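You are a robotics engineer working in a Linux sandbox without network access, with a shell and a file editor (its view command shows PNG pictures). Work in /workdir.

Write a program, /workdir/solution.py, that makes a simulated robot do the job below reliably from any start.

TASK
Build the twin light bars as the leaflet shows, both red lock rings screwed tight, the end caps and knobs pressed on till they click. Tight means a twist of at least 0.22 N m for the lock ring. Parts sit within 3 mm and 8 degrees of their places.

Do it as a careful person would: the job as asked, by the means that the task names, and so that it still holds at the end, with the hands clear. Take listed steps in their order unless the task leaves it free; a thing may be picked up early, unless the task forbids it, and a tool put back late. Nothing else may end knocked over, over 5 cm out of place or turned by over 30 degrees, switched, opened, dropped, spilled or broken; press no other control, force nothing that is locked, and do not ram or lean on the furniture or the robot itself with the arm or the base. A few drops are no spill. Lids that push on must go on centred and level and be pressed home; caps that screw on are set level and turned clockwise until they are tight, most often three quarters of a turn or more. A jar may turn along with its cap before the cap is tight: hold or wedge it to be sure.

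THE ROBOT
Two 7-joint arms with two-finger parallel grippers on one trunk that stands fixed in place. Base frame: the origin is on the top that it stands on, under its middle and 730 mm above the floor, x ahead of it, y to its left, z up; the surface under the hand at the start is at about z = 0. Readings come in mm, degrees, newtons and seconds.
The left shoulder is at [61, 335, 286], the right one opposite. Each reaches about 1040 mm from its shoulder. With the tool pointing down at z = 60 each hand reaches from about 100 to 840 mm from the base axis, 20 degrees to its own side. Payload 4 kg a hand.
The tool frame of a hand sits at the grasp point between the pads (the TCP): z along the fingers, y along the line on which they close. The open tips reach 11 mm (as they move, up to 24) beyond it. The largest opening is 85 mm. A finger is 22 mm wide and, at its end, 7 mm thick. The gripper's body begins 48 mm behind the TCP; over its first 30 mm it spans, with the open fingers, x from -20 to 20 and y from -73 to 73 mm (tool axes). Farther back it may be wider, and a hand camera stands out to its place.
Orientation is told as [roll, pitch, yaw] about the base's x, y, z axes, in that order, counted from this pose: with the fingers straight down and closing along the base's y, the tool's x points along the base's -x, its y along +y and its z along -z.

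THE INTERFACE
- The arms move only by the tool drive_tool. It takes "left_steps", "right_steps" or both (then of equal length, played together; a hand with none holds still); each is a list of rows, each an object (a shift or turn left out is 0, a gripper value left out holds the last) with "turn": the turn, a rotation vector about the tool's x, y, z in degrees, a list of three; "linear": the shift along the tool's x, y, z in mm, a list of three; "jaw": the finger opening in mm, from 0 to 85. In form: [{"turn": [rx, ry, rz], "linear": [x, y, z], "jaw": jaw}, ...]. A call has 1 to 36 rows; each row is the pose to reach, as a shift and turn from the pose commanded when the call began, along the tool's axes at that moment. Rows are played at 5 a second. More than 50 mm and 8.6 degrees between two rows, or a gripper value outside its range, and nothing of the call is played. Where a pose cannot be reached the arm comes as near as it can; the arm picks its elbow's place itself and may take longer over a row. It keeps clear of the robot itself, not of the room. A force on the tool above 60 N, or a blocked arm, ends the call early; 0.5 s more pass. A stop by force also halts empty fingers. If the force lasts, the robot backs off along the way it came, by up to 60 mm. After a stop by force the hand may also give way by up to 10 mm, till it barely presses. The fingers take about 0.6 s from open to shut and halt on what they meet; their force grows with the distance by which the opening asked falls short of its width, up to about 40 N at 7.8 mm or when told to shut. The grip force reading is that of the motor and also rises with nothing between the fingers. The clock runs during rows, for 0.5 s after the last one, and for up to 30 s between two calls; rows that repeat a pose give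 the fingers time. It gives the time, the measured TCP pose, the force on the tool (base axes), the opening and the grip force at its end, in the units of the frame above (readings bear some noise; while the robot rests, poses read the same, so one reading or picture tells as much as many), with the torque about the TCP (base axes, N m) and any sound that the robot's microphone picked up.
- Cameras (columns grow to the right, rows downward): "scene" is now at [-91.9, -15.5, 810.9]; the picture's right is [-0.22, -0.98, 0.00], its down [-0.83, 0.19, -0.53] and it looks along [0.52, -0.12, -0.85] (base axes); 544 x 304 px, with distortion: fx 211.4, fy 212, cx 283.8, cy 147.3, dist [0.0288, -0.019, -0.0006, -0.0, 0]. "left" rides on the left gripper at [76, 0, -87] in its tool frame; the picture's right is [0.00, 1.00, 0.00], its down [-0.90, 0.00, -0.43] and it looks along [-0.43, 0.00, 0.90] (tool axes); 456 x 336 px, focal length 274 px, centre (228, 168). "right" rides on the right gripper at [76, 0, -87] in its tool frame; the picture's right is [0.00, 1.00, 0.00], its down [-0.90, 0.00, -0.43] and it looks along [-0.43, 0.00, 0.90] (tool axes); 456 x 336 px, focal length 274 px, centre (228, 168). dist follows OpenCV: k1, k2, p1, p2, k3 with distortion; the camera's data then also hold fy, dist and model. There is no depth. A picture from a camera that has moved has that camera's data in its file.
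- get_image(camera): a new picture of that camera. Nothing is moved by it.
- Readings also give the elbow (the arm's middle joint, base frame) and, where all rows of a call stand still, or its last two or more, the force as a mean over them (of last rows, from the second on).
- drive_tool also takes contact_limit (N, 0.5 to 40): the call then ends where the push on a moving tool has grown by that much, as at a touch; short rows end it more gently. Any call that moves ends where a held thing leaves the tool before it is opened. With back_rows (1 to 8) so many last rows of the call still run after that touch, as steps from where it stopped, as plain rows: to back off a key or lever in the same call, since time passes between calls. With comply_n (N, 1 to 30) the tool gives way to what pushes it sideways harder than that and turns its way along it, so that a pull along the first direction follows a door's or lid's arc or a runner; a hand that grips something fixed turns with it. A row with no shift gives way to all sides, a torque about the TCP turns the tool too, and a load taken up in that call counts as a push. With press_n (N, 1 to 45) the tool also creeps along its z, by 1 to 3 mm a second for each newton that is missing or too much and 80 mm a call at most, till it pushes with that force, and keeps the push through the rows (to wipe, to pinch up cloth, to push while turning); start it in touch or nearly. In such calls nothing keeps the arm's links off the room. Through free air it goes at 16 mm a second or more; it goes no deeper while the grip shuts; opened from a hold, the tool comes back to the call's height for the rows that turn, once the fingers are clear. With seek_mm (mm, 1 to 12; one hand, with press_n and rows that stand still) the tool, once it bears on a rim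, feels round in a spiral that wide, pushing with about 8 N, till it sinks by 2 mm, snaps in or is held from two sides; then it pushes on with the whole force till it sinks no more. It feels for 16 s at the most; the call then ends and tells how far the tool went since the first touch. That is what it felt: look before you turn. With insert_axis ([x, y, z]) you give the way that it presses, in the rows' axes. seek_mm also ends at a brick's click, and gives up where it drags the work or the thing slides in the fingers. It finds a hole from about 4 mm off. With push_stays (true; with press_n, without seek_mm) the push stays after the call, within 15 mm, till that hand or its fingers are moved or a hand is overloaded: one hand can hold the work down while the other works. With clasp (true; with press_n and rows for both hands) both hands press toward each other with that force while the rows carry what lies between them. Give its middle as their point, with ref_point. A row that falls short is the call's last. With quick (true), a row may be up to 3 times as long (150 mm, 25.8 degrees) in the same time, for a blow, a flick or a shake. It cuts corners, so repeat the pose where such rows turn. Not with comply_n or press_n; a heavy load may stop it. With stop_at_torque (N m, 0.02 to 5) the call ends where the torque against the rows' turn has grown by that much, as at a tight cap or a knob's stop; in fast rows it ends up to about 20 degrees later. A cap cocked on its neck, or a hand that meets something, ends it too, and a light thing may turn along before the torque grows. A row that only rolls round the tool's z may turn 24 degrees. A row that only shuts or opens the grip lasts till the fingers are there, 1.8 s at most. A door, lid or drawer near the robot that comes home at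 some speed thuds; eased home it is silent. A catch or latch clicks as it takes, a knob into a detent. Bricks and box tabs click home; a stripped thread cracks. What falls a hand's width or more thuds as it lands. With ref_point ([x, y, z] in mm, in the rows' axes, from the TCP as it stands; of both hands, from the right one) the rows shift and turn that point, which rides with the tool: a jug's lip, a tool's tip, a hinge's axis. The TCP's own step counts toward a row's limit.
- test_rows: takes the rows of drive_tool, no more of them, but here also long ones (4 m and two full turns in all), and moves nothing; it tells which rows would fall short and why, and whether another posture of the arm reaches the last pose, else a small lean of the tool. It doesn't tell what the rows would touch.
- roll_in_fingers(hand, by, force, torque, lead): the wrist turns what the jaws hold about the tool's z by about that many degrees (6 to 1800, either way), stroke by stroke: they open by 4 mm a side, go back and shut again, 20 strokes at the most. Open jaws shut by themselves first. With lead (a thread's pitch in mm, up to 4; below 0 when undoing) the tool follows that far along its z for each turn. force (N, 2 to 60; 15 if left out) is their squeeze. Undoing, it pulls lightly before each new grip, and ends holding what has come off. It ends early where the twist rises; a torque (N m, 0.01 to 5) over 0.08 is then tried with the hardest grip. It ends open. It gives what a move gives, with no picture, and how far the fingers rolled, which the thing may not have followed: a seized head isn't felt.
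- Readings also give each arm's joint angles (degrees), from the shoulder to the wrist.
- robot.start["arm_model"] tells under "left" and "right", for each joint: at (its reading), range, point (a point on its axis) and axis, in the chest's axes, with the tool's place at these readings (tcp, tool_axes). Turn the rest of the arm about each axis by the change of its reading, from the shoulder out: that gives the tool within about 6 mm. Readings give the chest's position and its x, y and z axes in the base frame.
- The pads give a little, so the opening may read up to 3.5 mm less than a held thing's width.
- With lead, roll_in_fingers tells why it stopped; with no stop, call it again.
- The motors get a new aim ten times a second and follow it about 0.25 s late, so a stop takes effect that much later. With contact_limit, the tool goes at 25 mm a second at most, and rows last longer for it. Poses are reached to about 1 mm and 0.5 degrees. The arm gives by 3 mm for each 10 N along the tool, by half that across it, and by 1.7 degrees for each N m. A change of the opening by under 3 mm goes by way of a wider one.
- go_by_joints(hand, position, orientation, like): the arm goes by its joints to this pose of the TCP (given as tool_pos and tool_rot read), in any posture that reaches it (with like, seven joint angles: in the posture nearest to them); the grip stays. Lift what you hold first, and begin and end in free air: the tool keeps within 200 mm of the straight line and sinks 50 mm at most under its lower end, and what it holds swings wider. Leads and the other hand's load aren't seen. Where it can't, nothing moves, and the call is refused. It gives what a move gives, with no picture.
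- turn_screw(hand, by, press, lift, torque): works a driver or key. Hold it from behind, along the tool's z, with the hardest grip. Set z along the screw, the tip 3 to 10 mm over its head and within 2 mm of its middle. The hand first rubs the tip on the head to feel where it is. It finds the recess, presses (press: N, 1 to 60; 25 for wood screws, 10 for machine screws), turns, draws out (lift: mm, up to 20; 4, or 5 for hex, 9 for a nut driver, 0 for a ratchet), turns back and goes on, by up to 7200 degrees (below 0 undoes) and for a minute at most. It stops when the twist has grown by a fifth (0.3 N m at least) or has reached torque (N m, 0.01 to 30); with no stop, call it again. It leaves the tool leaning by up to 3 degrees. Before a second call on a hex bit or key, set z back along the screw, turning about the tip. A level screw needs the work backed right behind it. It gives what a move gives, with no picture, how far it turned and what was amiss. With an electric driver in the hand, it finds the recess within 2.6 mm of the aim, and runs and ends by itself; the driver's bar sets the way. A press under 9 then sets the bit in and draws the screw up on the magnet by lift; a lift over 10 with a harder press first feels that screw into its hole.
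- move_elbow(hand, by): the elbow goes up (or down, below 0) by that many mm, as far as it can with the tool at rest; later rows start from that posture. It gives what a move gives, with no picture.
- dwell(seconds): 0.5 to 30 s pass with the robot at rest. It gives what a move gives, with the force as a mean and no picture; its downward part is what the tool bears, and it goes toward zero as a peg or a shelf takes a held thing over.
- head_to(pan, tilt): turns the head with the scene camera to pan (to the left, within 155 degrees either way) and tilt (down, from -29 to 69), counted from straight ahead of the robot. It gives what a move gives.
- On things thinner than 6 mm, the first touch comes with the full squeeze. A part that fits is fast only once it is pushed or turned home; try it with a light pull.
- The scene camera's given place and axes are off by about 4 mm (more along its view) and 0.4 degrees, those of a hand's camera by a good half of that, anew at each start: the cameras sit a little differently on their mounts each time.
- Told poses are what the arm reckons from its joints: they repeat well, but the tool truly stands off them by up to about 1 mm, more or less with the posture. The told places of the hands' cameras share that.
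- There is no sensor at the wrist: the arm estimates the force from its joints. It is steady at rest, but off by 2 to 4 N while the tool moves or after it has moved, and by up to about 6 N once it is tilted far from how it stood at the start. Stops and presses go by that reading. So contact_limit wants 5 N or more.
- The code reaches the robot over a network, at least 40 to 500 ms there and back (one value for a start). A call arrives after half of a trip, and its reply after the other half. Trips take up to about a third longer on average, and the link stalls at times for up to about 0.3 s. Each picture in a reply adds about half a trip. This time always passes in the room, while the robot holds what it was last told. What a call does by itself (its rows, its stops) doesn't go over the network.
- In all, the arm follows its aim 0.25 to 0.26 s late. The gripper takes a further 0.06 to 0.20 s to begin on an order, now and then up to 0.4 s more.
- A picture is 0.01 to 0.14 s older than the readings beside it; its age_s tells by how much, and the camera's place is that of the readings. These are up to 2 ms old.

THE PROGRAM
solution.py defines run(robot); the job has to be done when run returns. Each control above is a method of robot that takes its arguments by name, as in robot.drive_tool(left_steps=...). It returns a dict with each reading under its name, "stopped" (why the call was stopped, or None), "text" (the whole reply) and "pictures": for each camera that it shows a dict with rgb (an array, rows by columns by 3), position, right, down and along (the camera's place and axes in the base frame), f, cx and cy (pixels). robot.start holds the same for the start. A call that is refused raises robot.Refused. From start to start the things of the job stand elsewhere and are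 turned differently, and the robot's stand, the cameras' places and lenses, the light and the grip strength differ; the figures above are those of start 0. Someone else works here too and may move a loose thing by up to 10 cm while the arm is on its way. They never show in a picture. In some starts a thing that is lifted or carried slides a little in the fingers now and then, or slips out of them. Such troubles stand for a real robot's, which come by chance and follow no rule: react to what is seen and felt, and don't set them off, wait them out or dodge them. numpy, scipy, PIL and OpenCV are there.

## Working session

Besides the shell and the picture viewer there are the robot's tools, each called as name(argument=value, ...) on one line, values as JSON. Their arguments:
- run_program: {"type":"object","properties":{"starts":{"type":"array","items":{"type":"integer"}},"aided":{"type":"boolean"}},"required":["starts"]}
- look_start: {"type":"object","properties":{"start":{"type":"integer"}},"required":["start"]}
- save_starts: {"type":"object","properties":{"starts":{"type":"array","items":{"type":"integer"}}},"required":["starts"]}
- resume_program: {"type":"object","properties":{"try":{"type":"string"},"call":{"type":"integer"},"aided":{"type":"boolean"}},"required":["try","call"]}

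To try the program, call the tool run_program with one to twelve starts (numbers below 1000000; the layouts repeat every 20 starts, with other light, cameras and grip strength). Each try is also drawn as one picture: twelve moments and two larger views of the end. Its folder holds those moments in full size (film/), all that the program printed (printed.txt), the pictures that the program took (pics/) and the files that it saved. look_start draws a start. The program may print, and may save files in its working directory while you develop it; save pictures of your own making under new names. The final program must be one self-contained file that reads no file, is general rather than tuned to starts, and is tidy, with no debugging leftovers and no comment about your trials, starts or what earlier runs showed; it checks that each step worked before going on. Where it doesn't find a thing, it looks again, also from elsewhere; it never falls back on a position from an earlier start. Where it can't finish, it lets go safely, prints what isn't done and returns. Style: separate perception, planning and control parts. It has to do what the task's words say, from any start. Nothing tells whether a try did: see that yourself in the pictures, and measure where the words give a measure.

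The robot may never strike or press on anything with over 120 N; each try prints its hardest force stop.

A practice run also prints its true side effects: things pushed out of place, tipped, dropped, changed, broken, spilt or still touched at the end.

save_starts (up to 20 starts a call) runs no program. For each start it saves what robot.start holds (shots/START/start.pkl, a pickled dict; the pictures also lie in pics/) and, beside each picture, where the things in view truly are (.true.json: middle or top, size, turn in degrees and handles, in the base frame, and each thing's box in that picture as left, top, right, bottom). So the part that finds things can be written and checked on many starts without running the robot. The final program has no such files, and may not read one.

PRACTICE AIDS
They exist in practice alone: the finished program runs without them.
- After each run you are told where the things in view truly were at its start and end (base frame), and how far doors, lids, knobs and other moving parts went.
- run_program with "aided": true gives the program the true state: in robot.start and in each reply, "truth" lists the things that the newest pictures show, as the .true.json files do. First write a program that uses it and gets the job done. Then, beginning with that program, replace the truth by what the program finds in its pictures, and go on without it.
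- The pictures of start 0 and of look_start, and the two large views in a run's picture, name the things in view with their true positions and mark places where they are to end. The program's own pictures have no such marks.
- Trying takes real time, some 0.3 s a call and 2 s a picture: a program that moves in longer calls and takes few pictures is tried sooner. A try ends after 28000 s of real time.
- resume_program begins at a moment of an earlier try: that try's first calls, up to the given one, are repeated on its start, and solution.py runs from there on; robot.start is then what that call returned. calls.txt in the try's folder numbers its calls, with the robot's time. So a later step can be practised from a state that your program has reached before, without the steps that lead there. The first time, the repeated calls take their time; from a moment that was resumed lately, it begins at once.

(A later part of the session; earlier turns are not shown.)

```bash
cd /workdir/dev; ls; wc -l src/*.py; cat mk.sh
```

```text
crop.py
dims.py
ed.py
kit0.py
lib0.py
mech.py
mk.sh
mont.py
pv.py
show.py
src
surv.py
t1.py
t2.py
t3.py
t4.py
t5.py
t6.py
t7.py
t8.py
tools.py
  173 src/a_head.py
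  101 src/b_kit.py
  162 src/c_fit.py
   68 src/d_find.py
  181 src/e_depth.py
   90 src/f_reach.py
  130 src/g_plan.py
  103 src/h_arm.py
  219 src/i_build.py
   13 src/z_dev.py
 1240 total
#!/bin/bash
cd /workdir/dev; cat src/*.py > ../solution.py; python3 -c "import sys; sys.path.insert(0,'/workdir'); import solution" && wc -l ../solution.py
```

```bash
cd /workdir/dev; cat src/a_head.py src/b_kit.py
```

```text
"""Builds the twin light bars: finds the kit, then fits its parts in the leaflet's order.

The file has four parts: the shapes of the kit and the hand, perception, planning
and control. Lengths are in mm, angles in degrees, and poses are 4x4 matrices.
"""
from dataclasses import dataclass
from functools import cached_property, lru_cache
from itertools import combinations, product

import cv2
import numpy as np
from scipy import ndimage
from scipy.spatial.transform import Rotation

# =============================================================================
# Shapes
# =============================================================================


def pose_of(position=(0, 0, 0), turn=(0, 0, 0)):
    """The pose at a position, turned by a rotation vector."""
    pose = np.eye(4)
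    pose[:3, :3] = cv2.Rodrigues(np.radians(np.asarray(turn, float)))[0]
    pose[:3, 3] = position
    return pose


def upright(x=0.0, y=0.0, z=0.0, yaw=0.0):
    return pose_of((x, y, z), (0, 0, yaw))


def shifted(pose, shift):
    return pose_of(shift) @ pose


def raised(pose, height):
    return shifted(pose, (0, 0, height))


def inverse(pose):
    return np.linalg.inv(pose)


def carry(pose, points):
    return np.asarray(points, float) @ pose[:3, :3].T + pose[:3, 3]


def turn_of(pose):
    return Rotation.from_matrix(pose[:3, :3]).as_rotvec(degrees=True)


def yaw_of(pose):
    return np.degrees(np.arctan2(pose[1, 0], pose[0, 0]))


def lean_of(pose):
    """The angle between a pose's z axis and the vertical."""
    return np.degrees(np.arccos(np.clip(pose[2, 2], -1, 1)))


def wrapped(angle, period=360.0):
    return (angle + period / 2) % period - period / 2


def length(vectors):
    return np.linalg.norm(vectors, axis=-1)


def apart(a, b):
    """The level distance between two poses."""
    return length(a[:2, 3] - b[:2, 3])


def circle(radius, z, at=(0, 0)):
    count = 36 if radius > 8 else 12
    angles = np.arange(count) * 2 * np.pi / count
    radius = radius / np.sqrt(np.cos(np.pi / count))
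    return np.c_[at[0] + radius * np.cos(angles), at[1] + radius * np.sin(angles), np.full(count, z)]


def rectangle(size_x, size_y, z, at=(0, 0)):
    corners = np.array([[1, -1], [1, 1], [-1, 1], [-1, -1]]) * [size_x / 2, size_y / 2]
    return np.c_[corners + at, np.full(4, z)]


def square(size, z, at=(0, 0)):
    return rectangle(size, size, z, at)


class Solid:
    """A convex body, lofted through level outlines from the lowest to the highest."""

    def __init__(self, *outlines):
        self.outlines = np.array(outlines, float)
        self.corners = self.outlines.reshape(-1, 3)
        lower, upper = self.outlines[:-1], self.outlines[1:]
        sides = np.cross(np.roll(lower, -1, axis=1) - lower, upper - lower)
        self.sides = sides / length(sides)[..., None]
        self.normals = np.vstack([self.sides.reshape(-1, 3), [[0, 0, -1], [0, 0, 1]]])
        anchors = np.vstack([lower.reshape(-1, 3), lower[0, :1], upper[-1, :1]])
        self.offsets = (self.normals * anchors).sum(1)

    def edges(self):
        """Yields each edge's two ends and the normals of the two faces that meet there."""
        count = self.outlines.shape[1]
        flat = np.tile([0.0, 0, 1], (1, count, 1))
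        faces = np.concatenate([-flat, self.sides, flat])
        for level, i in product(range(len(self.outlines)), range(count)):
            ring = self.outlines[level]
            yield ring[i], ring[(i + 1) % count], faces[level, i], faces[level + 1, i]
            if level:
                yield self.outlines[level - 1, i], ring[i], faces[level, i - 1], faces[level, i]

    def hides(self, points, eye):
        """Which of the points this body hides from the eye."""
        outside = points @ self.normals.T - self.offsets + 0.1
        rate = (eye - points) @ self.normals.T
        crossing = -outside / np.where(np.abs(rate) < 1e-9, 1e-9, rate)
        enter = np.where(rate < 0, crossing, 0).max(1)
        leave = np.where(rate >= 0, crossing, 1).min(1)
        return enter < leave


class Shape:
    """Solids and level marks, with points sampled along all their edges."""

    def __init__(self, solids, marks=()):
        self.solids, self.marks = list(solids), list(marks)
        self.corners = np.vstack([solid.corners for solid in self.solids])
        edges = [edge for solid in self.solids for edge in solid.edges()]
        edges += [(a, b, (0, 0, 1), (0, 0, 0)) for mark in self.marks for a, b in zip(mark, np.roll(mark, -1, 0))]
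        samples = []
        for start, end, face_a, face_b in edges:
            size = length(end - start)
            count = 1 if size < 3.2 else int(min(size, 2.2 * np.sqrt(size)))
            for share in (np.arange(count) + 0.8) / (count + 0.6):
                samples.append((start + share * (end - start), (end - start) / size, face_a, face_b))
        self.points, self.tangents, self.face_a, self.face_b = np.array(samples).transpose(1, 0, 2)
        self.sharp = (self.face_a * self.face_b).sum(1) < 0.3

    def visible_edges(self, eye):
        """The points and directions of the outline and the creases that the eye sees."""
        sight = eye - self.points
        front_a, front_b = (self.face_a * sight).sum(1) > 0, (self.face_b * sight).sum(1) > 0
        index = np.flatnonzero((front_a != front_b) | (front_a & self.sharp))
        for solid in self.solids:
            index = index[~solid.hides(self.points[index], eye)]
        return self.points[index], self.tangents[index]

    def placed(self, pose):
        solids = [Solid(*carry(pose, solid.outlines)) for solid in self.solids]
        return Shape(solids, [carry(pose, mark) for mark in self.marks])

    def __add__(self, other):
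        return Shape(self.solids + other.solids, self.marks + other.marks)


def turned_body(*profile, at=(0, 0)):
    return Solid(*(circle(radius, z, at) for radius, z in profile))


def square_body(*profile, at=(0, 0)):
    return Solid(*(square(size, z, at) for size, z in profile))



def box(xs, ys, zs):
    return np.array(list(product(xs, ys, zs)), float)


def wire_points(hulls):
    """Points along the lines between the corners of each hull."""
    return np.vstack([np.linspace(a, b, int(length(a - b) / 5) + 2) for hull in hulls for a, b in combinations(hull, 2)])


@dataclass(eq=False)
class Kind:
    """A sort of part. Its frame lies in the middle of its base, with z up as it is fitted."""
    name: str
    shape: Shape
    patches: list  # (colour, points) that tell it from other things, the most telling first
    symmetry: int = 0  # the turn about z after which it is the same; 0 where it is round
    width: float = 0  # between the pads
    grip_height: float = 0  # of the TCP over the base
    entry: float = 0  # how far it goes down from the top of its peg or well
    clicks: bool = False


STUDS = ((-95, 0), (95, 0))
BLUE_SHAFT, WHITE_SHAFT, WELL = (-28, -25), (28, -25), (0, 17)
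DECK = 28
KNOB_SHAPE = Shape([turned_body((9.9, 0), (9.9, 14.8), (8.8, 16))])

PLINTH = Kind(
    "plinth",
    Shape([Solid(rectangle(259, 89.2, 1.4), rectangle(259, 89.2, 26.7), rectangle(256.4, 86.6, DECK))]
          + [turned_body((13.65, DECK), (13.65, 39.8), at=at) for at in STUDS]
          + [square_body((5.9, 39.8), (5.9, 45.3), (3.6, 47), at=at) for at in STUDS]
          + [turned_body((3, DECK), (3, 37.5), (2, 39), at=at) for at in (BLUE_SHAFT, WHITE_SHAFT)],
          [circle(12.7, DECK, BLUE_SHAFT), circle(12.7, DECK, WHITE_SHAFT), rectangle(56.6, 36.6, DECK, WELL)]),
    [("blue", circle(8, DECK, BLUE_SHAFT)), ("pale", circle(8, DECK, WHITE_SHAFT)), ("black", rectangle(240, 72, DECK))]
    + [("pale", circle(9, 40, at)) for at in STUDS],
    symmetry=360)
BATTERY = Kind(
    "battery pack",
    Shape([Solid(rectangle(51, 31, 0), rectangle(56, 36, 2.8), rectangle(56, 36, 28.7), rectangle(53.4, 33.4, 30))]),
    [("yellow", np.vstack([rectangle(48, 28, 30), rectangle(40, 10, 30), rectangle(16, 30, 30)]))],
    symmetry=360, width=36, grip_height=41, entry=16)
WHITE_KNOB = Kind("white knob", KNOB_SHAPE, [("white", circle(6, 16))], width=19.6, grip_height=27, entry=11, clicks=True)
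BLUE_KNOB = Kind("blue knob", KNOB_SHAPE, [("blue", circle(6, 16))], width=19.6, grip_height=27, entry=11, clicks=True)
ADAPTER = Kind(
    "foot adapter",
    Shape([turned_body((12.9, 0), (12.9, 3.1)), turned_body((10.5, 3.1), (10.5, 12.6), (9.4, 14)),
           square_body((8, 14), (8, 23.6), (4.8, 26))]),
    [("brass", circle(2.5, 22)), ("pale", circle(9, 12))],
    symmetry=90, width=20.8, grip_height=28.5, entry=7)
RING = Kind("lock ring", Shape([turned_body((18.8, 0), (18.8, 16))], [circle(10.8, 16)]), [("red", circle(15, 16))],
            width=37.6, grip_height=25, entry=29)
STICK = Kind(
    "light stick",
    Shape([turned_body((14, 0), (14, 16)), square_body((15.2, 16), (15.2, 91.6), (11.2, 95.8)),
           square_body((8, 95.8), (8, 105.5), (4.6, 108))]),
    [("brass", circle(2.5, 104)), ("black", circle(12, 13)), ("pale", circle(5, 55))],
    symmetry=90, width=15.2, grip_height=95, entry=12)
TUBE = Kind("diffuser tube", Shape([turned_body((14, 0), (14, 78.5))], [circle(11, 78.5)]),
            [("sky", np.vstack([circle(12.5, z) for z in (5, 40, 77)]))], width=27.2, grip_height=75, entry=92)
CAP = Kind("end cap", Shape([turned_body((14, 0), (14, 16), (11, 19))]), [("black", circle(9, 17))],
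           width=27.6, grip_height=27, entry=12, clicks=True)


@dataclass(eq=False)
class Part:
    kind: Kind
    pose: np.ndarray

    def placed(self, pose):
        return Part(self.kind, pose @ self.pose)

    def hulls(self):
        return [carry(self.pose, solid.corners) for solid in self.kind.shape.solids]


# Every part in its place on the plinth, in the leaflet's order.
TOWER = ((ADAPTER, 40), (RING, 31.2), (STICK, 54), (TUBE, 70), (STICK, 150), (TUBE, 166), (CAP, 246))
SEATS = [Part(BATTERY, upright(*WELL, 12.3)), Part(WHITE_KNOB, upright(*WHITE_SHAFT, DECK)),
         Part(BLUE_KNOB, upright(*BLUE_SHAFT, DECK))] + [Part(kind, upright(*at, z)) for kind, z in TOWER for at in STUDS]
THREAD_LENGTH, THREAD_LEAD, TIGHT_TWIST = 5.6, 2.0, 0.22

DOWN = np.diag([-1.0, 1, -1, 1])
CAMERA_MOUNT = pose_of((75.7, 0, -86.7), (0, -25.49, 0)) @ upright(yaw=90)


def tip_reach(opening):
    """How far the fingertips stand beyond the TCP at this opening."""
    return np.interp(opening, (0, 20, 40, 60, 75, 85), (24.2, 23.8, 22.2, 18.8, 14.8, 11))


def finger_hulls(opening):
    """The corners, in the tool's frame, of the fingertips and of the links behind them."""
    inner, tip = opening / 2, tip_reach(opening)
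    profiles = ((11, ((inner, tip), (inner + 8.5, tip), (inner + 13, tip - 42), (inner, tip - 42))),
                (15, ((inner + 3, tip - 37), (inner + 32, tip - 44), (68, tip - 100), (40, tip - 104))),
                (20, ((inner, tip - 47), (inner + 12, tip - 50), (32, -75), (0, -75))))
    return np.array([[(x, side * y, z) for x in (-half, half) for y, z in profile]
                     for half, profile in profiles for side in (1, -1)])


@lru_cache
def hand_points(opening):
    """Points over the fingers, the cameras and the wrist, in the tool's frame."""
    housings = [box((63, 97), (-14, 14), (-114, -84)), box((36, 70), (-5, 5), (-125, -103)),
                box((-55, -30), (-19, 19), (-120, -84)), box((36, 70), (-46, 46), (-175, -146))]
    wrist = [circle(38 if z > -215 else 48, z) for z in range(-100, -340, -10)] + [circle(28, -100)]
    return np.unique(np.round(np.vstack([wire_points([*finger_hulls(opening), *housings]), *wrist])), axis=0)
```

```bash
cd /workdir/dev; cat src/c_fit.py src/d_find.py
```

```text
# =============================================================================
# Perception
# =============================================================================

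# Bounds of each colour in: brightness, brightness over its surroundings, red over green, green over blue (all as logs).
COLOURS = {
    "red": ((-3, -3, 0.55, 0.1), (1, 3, 1.4, 0.6)),
    "yellow": ((-3, -3, 0.1, 0.5), (1, 3, 0.32, 1.3)),
    "brass": ((-1.3, -3, 0.03, 0.18), (1, 3, 0.3, 0.9)),
    "blue": ((-3, -3, -0.8, -0.9), (1, 3, -0.25, -0.33)),
    "sky": ((-3, -3, -0.25, -0.3), (1, 3, -0.06, -0.06)),
    "black": ((-4, -3, -0.1, -0.12), (-0.42, 0.3, 0.1, 0.1)),
    "white": ((-0.5, 0.06, -0.06, -0.06), (2, 3, 0.06, 0.08)),
    "pale": ((-0.55, -3, -0.08, -0.1), (2, 3, 0.1, 0.22)),
}
COLOUR_BLUR = np.array([0.2, 0.08, 0.05, 0.08])


def sample(image, pixels):
    """Bilinear values of an image at an array of (column, row) places."""
    grid = pixels.reshape(len(pixels), -1, 2).astype(np.float32)
    values = cv2.remap(image, grid, None, cv2.INTER_LINEAR, borderMode=cv2.BORDER_CONSTANT)
    return values.reshape(pixels.shape[:-1] + image.shape[2:])


class View:
    """A hand camera's picture, with the poses of the camera and the tool."""

    def __init__(self, picture, mount, opening):
        self.rgb = np.asarray(picture["rgb"], np.float32)
        self.focal = picture["f"]
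        self.centre = np.array([picture["cx"], picture["cy"]]) - 0.5
        told = np.eye(4)
        told[:3] = np.transpose([picture[key] for key in ("right", "down", "along", "position")])
        self.tool = told @ inverse(CAMERA_MOUNT)
        self.pose = self.tool @ mount
        self.clear = np.zeros(self.rgb.shape[:2], np.float32)
        self.clear[3:-3, 3:-3] = 1
        self.cover(carry(self.tool, finger_hulls(opening)))
        tone = cv2.GaussianBlur((self.rgb / np.percentile(self.rgb, 70)) ** 0.7, (0, 0), 0.7)
        grey = tone.mean(2, keepdims=True)
        tone = grey + 2 * (tone - grey)
        self.slopes = [cv2.Scharr(tone, -1, dx, 1 - dx) / 32 for dx in (1, 0)]
        self.paints = {}

    @cached_property
    def tints(self):
        """The picture in the terms of COLOURS, with the table as grey."""
        grey = self.rgb.mean(2)
        low, high = np.percentile(grey, (55, 90))
        table = np.median(self.rgb[(grey >= low) & (grey <= high)], axis=0)
        red, green, blue = cv2.split(np.log(cv2.GaussianBlur(self.rgb, (0, 0), 0.7) / table + 0.05))
        around = cv2.medianBlur(grey.astype(np.uint8), 2 * int(28 * self.focal / self.pose[2, 3]) + 1)
        bright = (red + green + blue) / 3
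        return np.dstack([bright, bright - np.log(around / table.mean() + 0.05), red - green, green - blue])

    def likeness(self, colour, pixels):
        """How well these pixels show a colour (0 to 1), and whether they show anything."""
        if colour not in self.paints:
            low, high = COLOURS[colour]
            within = np.minimum(self.tints - low, high - self.tints) / COLOUR_BLUR
            self.paints[colour] = np.clip(within.min(2) + 0.5, 0, 1).astype(np.float32)
        shown = sample(self.clear, pixels)
        return np.array([sample(self.paints[colour], pixels) * shown, shown])

    def pixels(self, in_camera):
        return self.centre + self.focal * in_camera[..., :2] / np.maximum(in_camera[..., 2:], 5)

    def project(self, points):
        return self.pixels(carry(inverse(self.pose), points))

    def on_level(self, pixels, z):
        """Where the rays through these pixels meet the level z."""
        flat = (np.asarray(pixels, float) - self.centre) / self.focal
        rays = flat @ self.pose[:3, :2].T + self.pose[:3, 2]
        return self.pose[:3, 3] + rays * (z - self.pose[2, 3]) / np.minimum(rays[..., 2:], -1e-3)

    def silhouette(self, hulls, margin=0):
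        mask = np.zeros(self.rgb.shape[:2], np.uint8)
        for corners in hulls:
            outline = cv2.convexHull(np.round(self.project(corners) * 8).astype(np.int32))
            cv2.fillConvexPoly(mask, outline, 1, shift=3)
        return cv2.dilate(mask, np.ones((2 * margin + 1,) * 2, np.uint8)) > 0

    def cover(self, hulls, margin=2):
        """Leaves out of all later fits what these bodies hide."""
        self.clear[self.silhouette(hulls, margin)] = 0

    def contrast(self, pixels, normals):
        """How fast the colour changes along the normals."""
        change = sum(sample(slope, pixels) * normals[..., i, None] for i, slope in enumerate(self.slopes))
        return length(change)

    def outline(self, shape, in_camera):
        """A shape's visible edge points, with their pixels and their normals in the picture."""
        points, tangents = shape.visible_edges(inverse(in_camera)[:3, 3])
        pixels = self.pixels(carry(in_camera, points))
        along = self.pixels(carry(in_camera, points + 0.1 * tangents)) - pixels
        return points, pixels, along[:, ::-1] * [1, -1] / (length(along)[:, None] + 1e-9)

    def match(self, shape, in_camera, reach):
        """Pairs a shape's edge points with the picture's edges within so many pixels."""
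        points, pixels, normals = self.outline(shape, in_camera)
        shown = sample(self.clear, pixels) > 0.99
        steps = np.arange(-reach - 0.5, reach + 0.6, 0.5)
        profile = self.contrast(pixels[:, None] + steps[:, None] * normals[:, None], normals[:, None])
        profile = ndimage.gaussian_filter1d(profile, 0.8, axis=1, mode="nearest")
        before, middle, after = profile[:, :-2], profile[:, 1:-1], profile[:, 2:]
        peaks = middle * ((middle >= before) & (middle > after))
        appeal = np.sqrt(peaks) * np.exp(-0.5 * (steps[1:-1] / reach) ** 2)
        best = np.arange(len(points)), appeal.argmax(1)
        bend = np.maximum(2 * middle[best] - before[best] - after[best], 1e-6)
        offsets = steps[1:-1][best[1]] + 0.25 * np.clip((after[best] - before[best]) / bend, -1, 1)
        weights = np.clip((peaks[best] - FAINT_EDGE) / (PLAIN_EDGE - FAINT_EDGE), 0, 1)
        return points[shown], (pixels + offsets[:, None] * normals)[shown], normals[shown], weights[shown]


FAINT_EDGE, PLAIN_EDGE = 0.02, 0.12


def fit_edges(views, shape, in_camera, spread, reaches=(4, 3, 2, 2, 1.5, 1.5)):
    """Finds the values for which in_camera(values, view) lays a shape on the pictures' edges.

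    The values start at zero and are expected within their spread. Gives them with
    the share of the shape's edges that the pictures bear out.
    """
    spread = np.asarray(spread, float)
    values, support = np.zeros(len(spread)), 0.0
    for reach in reaches:
        pairs = [view.match(shape, in_camera(values, view), reach) for view in views]
        strength = np.concatenate([pair[3] for pair in pairs])
        if len(strength) < 12:
            return values, 0.0

        def misses(trial):
            return np.concatenate([((view.pixels(carry(in_camera(trial, view), points)) - found) * normals).sum(1)
                                   for view, (points, found, normals, _) in zip(views, pairs)])

        miss = misses(values)
        slope = np.transpose([(misses(values + step) - miss) / 0.01 for step in 0.01 * np.eye(len(values))])
        for _ in range(4):
            weight = strength / (1 + (miss / (0.35 * reach)) ** 2)
            stiffness = slope.T * weight @ slope + np.diag(spread ** -2)
            step = -np.linalg.solve(stiffness, slope.T * weight @ miss + values / spread ** 2)
            values, miss = values + step, miss + slope @ step
        support = np.mean(np.sqrt(strength) * np.exp(-0.5 * (miss / 0.7) ** 2))
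    return values, support


def fit_pose(views, shape, pose, spread, **options):
    """Refines a pose along those of its own six axes that have a spread."""
    spread = np.asarray(spread, float)
    axes = np.eye(6)[spread > 0]

    def moved(values):
        change = values @ axes
        return pose @ pose_of(change[:3], change[3:])

    values, support = fit_edges(views, shape, lambda values, view: inverse(view.pose) @ moved(values),
                                spread[spread > 0], **options)
    return moved(values), support


SURE, ABSENT = 0.4, 0.12  # scores of a thing that is plainly seen, and of one that is not there
CELL = 2.5
CORNER = np.array([-60.0, -560])
GRID = CORNER + CELL * np.indices((320, 448)).transpose(1, 2, 0)
NUDGES = np.array(list(product(range(-10, 11, 2), range(-10, 11, 2), [0])))


def likely_spots(views, colour, points, count):
    """The places over the table where the pictures agree best on a lone patch of this colour."""
    middle = points.mean(0)
    size = np.clip(length(points[:, :2] - middle[:2]).mean(), 3, 15) / CELL
    level = np.dstack([GRID, np.full(GRID.shape[:2], middle[2])])
    votes, shown = sum(view.likeness(colour, view.project(level)) for view in views)
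    share = votes / (shown + 0.5)
    score = cv2.GaussianBlur(share, (0, 0), size) - cv2.GaussianBlur(share, (0, 0), 3 * size)
    peaks = (score == ndimage.maximum_filter(score, 7)) & (score > 0.02)
    return GRID[peaks][np.argsort(-score[peaks])[:count]]


def colour_match(views, kind, poses):
    """For each pose, how well the pictures show the kind's colours there."""
    poses, shares = np.array(poses), []
    for colour, points in kind.patches:
        places = points @ poses[:, :3, :3].transpose(0, 2, 1) + poses[:, None, :3, 3]
        votes, shown = sum(view.likeness(colour, view.project(places)) for view in views).mean(2)
        shares.append(votes / (shown + 0.05))
    return np.prod(shares, axis=0) ** (1 / len(shares))


def showing(views, shape, pose, share=0.5):
    """The views that show at least this share of a shape."""
    points = carry(pose, shape.points)
    return [view for view in views if sample(view.clear, view.project(points)).mean() >= share]


def settle(views, kind, poses, spread=3.0):
    """Fits a thing on the table from each of these poses; gives the best pose with its score."""
    views = showing(views, kind.shape, poses[0])
    fits = [(poses[0], 0.0)]
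    for pose in poses if views else ():
        def moved(values):
            return upright(*pose[:2, 3] + values[:2], 0, values[2]) @ shifted(pose, pose[:3, 3] * (-1, -1, 0))

        values, support = fit_edges(views, kind.shape, lambda values, view: inverse(view.pose) @ moved(values),
                                    (spread, spread, 10), reaches=(5, 3, 2, 2))
        fits.append((moved(values), support * np.sqrt(colour_match(views, kind, [moved(values)])[0])))
    return max(fits, key=lambda fit: fit[1])


def search(views, kind, count, rest=np.eye(4)):
    """Finds where things of a kind may rest on the table; gives (pose, score) from the best down."""
    colour, points = kind.patches[0]
    points = carry(rest, points)
    centred = shifted(rest, points.mean(0) * (-1, -1, 0))
    period = kind.symmetry if abs(rest[2, 2]) > 0.99 else 360
    finds = []
    for spot in likely_spots(views, colour, points, count + 6):
        poses = np.array([upright(*spot, 0, yaw) @ centred for yaw in range(0, period or 1, 3)])
        best = poses[colour_match(views, kind, poses).argmax()]
        matches = colour_match(views, kind, [shifted(best, nudge) for nudge in NUDGES])
        if matches.max() > 0.25:
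            poses = shifted(poses, NUDGES[matches > 0.95 * matches.max()].mean(0))
            matches = colour_match(views, kind, poses)
            starts = np.roll(np.arange(len(poses)), -matches.argmax())[::8]
            finds.append(settle(views, kind, poses[starts[matches[starts] >= 0.7 * matches.max()]]))
    return sorted(finds, key=lambda find: -find[1])
```

```bash
cd /workdir/dev; cat src/e_depth.py src/f_reach.py
```

```text
def raised_points(views):
    """Points on whatever stands up from the table, by stereo between pictures from nearby places."""
    def detail(view):
        tone = np.sqrt(view.rgb / np.percentile(view.rgb, 70))
        return cv2.GaussianBlur(tone, (0, 0), 0.9) - cv2.GaussianBlur(tone, (0, 0), 3)

    first, details = views[0], [detail(view) for view in views]
    rows, columns = first.clear.shape
    frame = np.float32(list(product((0, columns), (0, rows))))
    levels = first.pose[2, 3] * (1 - 1 / np.arange(0.96, 3.6, 0.02))
    costs = np.zeros((len(levels), rows, columns), np.float32)
    for cost, level in zip(costs, levels):
        for view, other in zip(views[1:], details[1:]):
            warp = cv2.getPerspectiveTransform(np.float32(view.project(first.on_level(frame, level))), frame)
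            unlike = cv2.absdiff(cv2.warpPerspective(other, warp, (columns, rows)), details[0])
            hidden = 1 - first.clear * cv2.warpPerspective(view.clear, warp, (columns, rows))
            cost += cv2.blur(cv2.transform(unlike, np.ones((1, 3))) + 10 * hidden, (5, 5))
    best, least = costs.argmin(0), costs.min(0)
    rival = np.min([np.where(abs(best - i) > 4, cost, np.inf) for i, cost in enumerate(costs)], axis=0)
    sure = (least + 0.01 < 0.6 * rival) & (costs[0] < 3) & (levels[best] > 8)
    index = np.where(sure, best, -1).astype(np.int16)
    cv2.filterSpeckles(index, -1, 25, 1)
    pixels = np.argwhere(index >= 0)[:, ::-1]
    return first.on_level(pixels, levels[index[index >= 0]][:, None])


def cells_of(points):
    cells = np.round((points[..., :2] - CORNER) / CELL).astype(np.int32)
    return np.clip(cells, 0, np.array(GRID.shape[:2]) - 1)


def disc(radius):
    reach = int(radius / CELL)
    return np.uint8(length(np.indices((2 * reach + 1,) * 2).T - reach) <= reach + 0.3)


def hulls_of(parts):
    return [hull for part in parts for hull in part.hulls()]


def shape_of(parts):
    shapes = [part.kind.shape.placed(part.pose) for part in parts]
    return sum(shapes[1:], shapes[0])


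def label_darkness(view, battery):
    """How much darker the line of print is than the rest of the battery's side that faces -y."""
    side = carry(battery, np.stack(np.meshgrid(np.arange(-20, 21), [-18], np.arange(10, 27, 0.5)), -1)[0])
    profile = np.log(sample(view.rgb, view.project(side))[..., 1].mean(0))
    above, below = np.maximum.accumulate(profile[::-1])[::-1], np.maximum.accumulate(profile)
    note("label", np.round(100 * (profile - profile[0])).astype(int))  #DEV
    return (np.minimum(above, below) - profile).max()


def held_pose(view, kind, expected):
    """Where a part sits in the fingers, in the tool's frame, and how well the picture bears that out."""
    def fit(start, spread):
        def moved(values):
            slide = pose_of((values[0], 0, values[1] + 15), (0, values[2], 0)) @ pose_of((0, 0, -15))
            return slide @ start @ upright(yaw=values[3])

        values, support = fit_edges([view], kind.shape, lambda values, _: inverse(view.pose) @ view.tool @ moved(values), spread)
        return moved(values), support

    twist = 4 if kind is ADAPTER else 0.01
    steady = fit(expected, (1, 0.3, 0.2, twist))
    slid = fit(expected, (3, 3, 5, twist))
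    note("held", *[(p[:3, 3] - expected[:3, 3], turn_of(p @ inverse(expected)), round(s, 2)) for p, s in (steady, slid)])  #DEV
    return slid if slid[1] > steady[1] + 0.2 else steady


class Bench:
    """What is known of the table: the plinth, the parts on and around it, and the heights of all else."""
    BARE = -50.0

    def __init__(self):
        self.plinth = None
        self.fitted, self.loose = [], []
        self.clutter = np.full(GRID.shape[:2], self.BARE, np.float32)

    def built(self):
        return [self.plinth] + [seat.placed(self.plinth.pose) for seat in self.fitted] if self.plinth else []

    def below(self, seat):
        """The fitted parts that this seat stands on."""
        return [other for other in self.fitted if apart(other.pose, seat.pose) < 1]

    def wanted(self, kind):
        return sum(seat.kind is kind and seat not in self.fitted for seat in SEATS)

    def find_plinth(self, views):
        finds = search(views, PLINTH, 1)
        if finds and finds[0][1] > 0.18:
            self.plinth = Part(PLINTH, finds[0][0])

    def calibrate(self, views):
        """Gives the camera's true place on the hand, from views of the bare plinth from several sides."""
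        def mount(values):
            return CAMERA_MOUNT @ pose_of(values[:3], values[3:6])

        def plinth(values):
            return self.plinth.pose @ upright(values[6], values[7], 0, values[8])

        values, support = fit_edges(views, PLINTH.shape, lambda values, view: inverse(view.tool @ mount(values)) @ plinth(values),
                                    (3, 3, 4, 0.5, 0.5, 0.5, 5, 5, 3), reaches=(8, 8, 6, 4, 3, 2, 2, 1.5, 1.5))
        note("mount", values, support)  #DEV
        if support < 0.45:
            return None
        self.plinth.pose = plinth(values)
        return mount(values)

    def take_stock(self, views):
        """Finds all loose parts anew, the tall ones first as they may hide the others."""
        def explain(parts):
            for view in views:
                view.cover(hulls_of(parts), 1)

        self.loose = []
        explain(self.built())
        for kind in (STICK, TUBE, BATTERY, RING, ADAPTER, CAP, BLUE_KNOB, WHITE_KNOB):
            found = []
            for pose, score in search(views, kind, self.wanted(kind)) if self.wanted(kind) else ():
                if len(found) < self.wanted(kind) and score > 0.35 and all(apart(pose, part.pose) > 18 for part in found):
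                    found.append(Part(kind, pose))
                    note("found", kind.name, pose[:3, 3], round(score, 2))  #DEV
            explain(found)
            self.loose += found

    def map_clutter(self, stereo_sets):
        """Takes the heights of everything that is no part of the kit."""
        for views in stereo_sets:
            views[0].cover(hulls_of(self.built() + self.loose), 6)
            points = raised_points(views)
            np.maximum.at(self.clutter, tuple(cells_of(points).T), points[:, 2])
        self.clutter = cv2.morphologyEx(self.clutter, cv2.MORPH_CLOSE, disc(20))

    def unblock(self, view, target, others):
        """Leaves out of a view whatever of the others stands between the camera and the target."""
        points = carry(target.pose, target.kind.shape.points)
        for other in others:
            local = inverse(other.pose)
            for solid in other.kind.shape.solids:
                if other is not target and solid.hides(carry(local, points), carry(local, view.pose[:3, 3])).any():
                    view.cover([carry(other.pose, solid.corners)])

    def locate(self, view, part):
        """Brings a loose part's pose up to date from a close view, and gives the score of what it saw."""
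        self.unblock(view, part, self.built() + self.loose)
        turns = (0, -30, 30) if part.kind.symmetry == 90 else (0,)
        pose, score = settle([view], part.kind, [part.pose @ upright(yaw=yaw) for yaw in turns])
        note("locate", part.kind.name, pose[:3, 3], pose[:3, 3] - part.pose[:3, 3], round(yaw_of(pose), 1), round(score, 2))  #DEV
        view.fits.append((part.kind.name, pose))  #DEV
        if score > SURE:
            part.pose = pose
        return score

    def sight(self, view, seat):
        """Where a seat is, by the plinth and by the parts right under it; None if they aren't seen."""
        self.unblock(view, self.plinth, self.loose)
        whole = shape_of([Part(PLINTH, np.eye(4))] + self.fitted)
        frame, support = fit_pose([view], whole, self.plinth.pose, (3, 3, 0, 0, 0, 1))
        note("plinth", frame[:2, 3] - self.plinth.pose[:2, 3], round(yaw_of(frame), 2), round(support, 2))  #DEV
        view.fits.append(("plinth", frame))  #DEV
        if support < 0.35:
            return None
        self.plinth.pose = frame
        if self.below(seat):
            frame, support = fit_pose([view], shape_of(self.below(seat)[-2:]), frame, (1, 1, 0, 0, 0, 0), reaches=(3, 2, 1.5, 1.5))
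            note("tower", frame[:2, 3] - self.plinth.pose[:2, 3], round(support, 2))  #DEV
            view.fits += [(p.kind.name, frame @ p.pose) for p in self.below(seat)[-2:]]  #DEV
        return frame @ seat.pose if support > 0.3 else None

    def offset_on(self, view, seat):
        """How far the part on a seat stands off its place; infinite if it isn't seen there."""
        part = seat.placed(self.plinth.pose)
        pose, support = fit_pose([view], seat.kind.shape, part.pose, (0.3, 0.3, 3, 0, 0, 0))
        note("seated", pose[:3, 3] - part.pose[:3, 3], round(support, 2))  #DEV
        view.fits.append((seat.kind.name, pose))  #DEV
        return length(pose[:3, 3] - part.pose[:3, 3]) if support > 0.3 else np.inf


# =============================================================================
# Planning
# =============================================================================

SIDES = {"left": 1, "right": -1}
SHOULDER = np.array([60.0, 330, 286])
COLUMNS, COLUMN_RADIUS = np.array([(60, 330), (0, 0), (60, -330)]), 62
UPPER_ARM, FOREARM, WRIST_TO_TCP = 421.0, 314.5, 309.5


def tool_pose(x, y, z, yaw, tilt=0.0):
    """The tool pointing down, then tilted about its closing line (camera upward)."""
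    return upright(x, y, z, yaw) @ pose_of(turn=(0, tilt, 0)) @ DOWN


def shoulder_of(side):
    return SHOULDER * (1, SIDES[side], 1)


def wrist_of(tool):
    return tool[:3, 3] - WRIST_TO_TCP * tool[:3, 2]


def elbow_circle(side, tool):
    """The middle of the circle that the elbow can be on, and its radii upward and outward."""
    line = wrist_of(tool) - shoulder_of(side)
    span = np.clip(length(line), 150, 730)
    line /= length(line)
    along = (UPPER_ARM ** 2 - FOREARM ** 2 + span ** 2) / (2 * span)
    sideways = np.cross((0, 0, 1), line)
    sideways *= np.sqrt(UPPER_ARM ** 2 - along ** 2) / length(sideways)
    return shoulder_of(side) + along * line, np.cross(line, sideways), SIDES[side] * sideways


def wrist_angles(side, tool):
    """The wrist's bend and roll at this tool pose, with the elbow up."""
    middle, up, _ = elbow_circle(side, tool)
    forearm = (wrist_of(tool) - middle - up) @ tool[:3, :3]
    bend = np.arctan2(length(forearm[:2]), forearm[2])
    return np.degrees(bend), -SIDES[side] * np.degrees(np.arctan2(forearm[1], forearm[0]))


def elbow_lead(side, tool):
    """How far the raised elbow stands from over the shoulder toward the wrist; near zero the shoulder may flip."""
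    middle, up, out = elbow_circle(side, tool)
    return (middle + up - shoulder_of(side)) @ np.cross(out, (0, 0, SIDES[side])) / length(out)


def lean_and_yaw(tool):
    """Splits a tool's orientation into a turn about the vertical and a lean after it."""
    axis = np.cross(tool[:3, 2], (0, 0, 1))
    lean = axis / (length(axis) + 1e-12) * lean_of(tool @ DOWN)
    return lean, yaw_of(pose_of(turn=-lean) @ tool @ DOWN)


def line_between(start, goal, stride, full_turns=0):
    """Poses from start to goal, at most a stride and a row's turn apart."""
    (lean, yaw), (end_lean, end_yaw) = lean_and_yaw(start), lean_and_yaw(goal)
    shift, turn = goal[:3, 3] - start[:3, 3], wrapped(end_yaw - yaw) + 360 * full_turns
    count = int(max(length(shift) / stride, (abs(turn) + length(end_lean - lean)) / 8.3)) + 1
    return [pose_of(start[:3, 3] + share * shift, lean + share * (end_lean - lean)) @ upright(yaw=yaw + share * turn) @ DOWN
            for share in np.arange(1, count + 1) / count]


def route_between(side, start, goal, roll):
    """A way to the goal that keeps the wrist off its stops and goes round the arm's own column."""
    def end_roll(poses):
        rolls = [roll] + [wrist_angles(side, pose)[1] for pose in poses]
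        return abs(np.unwrap(rolls, period=360)[-1])

    def radial(pose):
        return (wrist_of(pose) - shoulder_of(side)) * (1, 1, 0)

    least = min(length(radial(start)), length(radial(goal)), 380)
    routes = [[shifted(pose, radial(pose) * max(least / length(radial(pose)) - 1, 0))
               for pose in line_between(start, goal, 32, turns)] for turns in (0, 1, -1)]
    return min(routes, key=end_roll)


# Tool poses (x, y, z, yaw, tilt) of the left arm; the right arm's are their mirror images.
LOOKOUTS = ((340, 270, 310, 125, -10), (290, 40, 310, 140, -10), (400, 170, 310, 80, 0), (440, 210, 310, 25, 0),
            (440, 60, 380, 10, -25), (330, 80, 310, 0, 0))
STEREO_STEPS = ((0, 0), (45, 0), (0, -45))
PARKED, PARKED_JOINTS = (380, 470, 370, 120, 0), [-88, 21, -88, 90, 21, 89, 60]


def own_side(side, x, y, z, yaw, tilt):
    return tool_pose(x, SIDES[side] * y, z, SIDES[side] * yaw, tilt)
```

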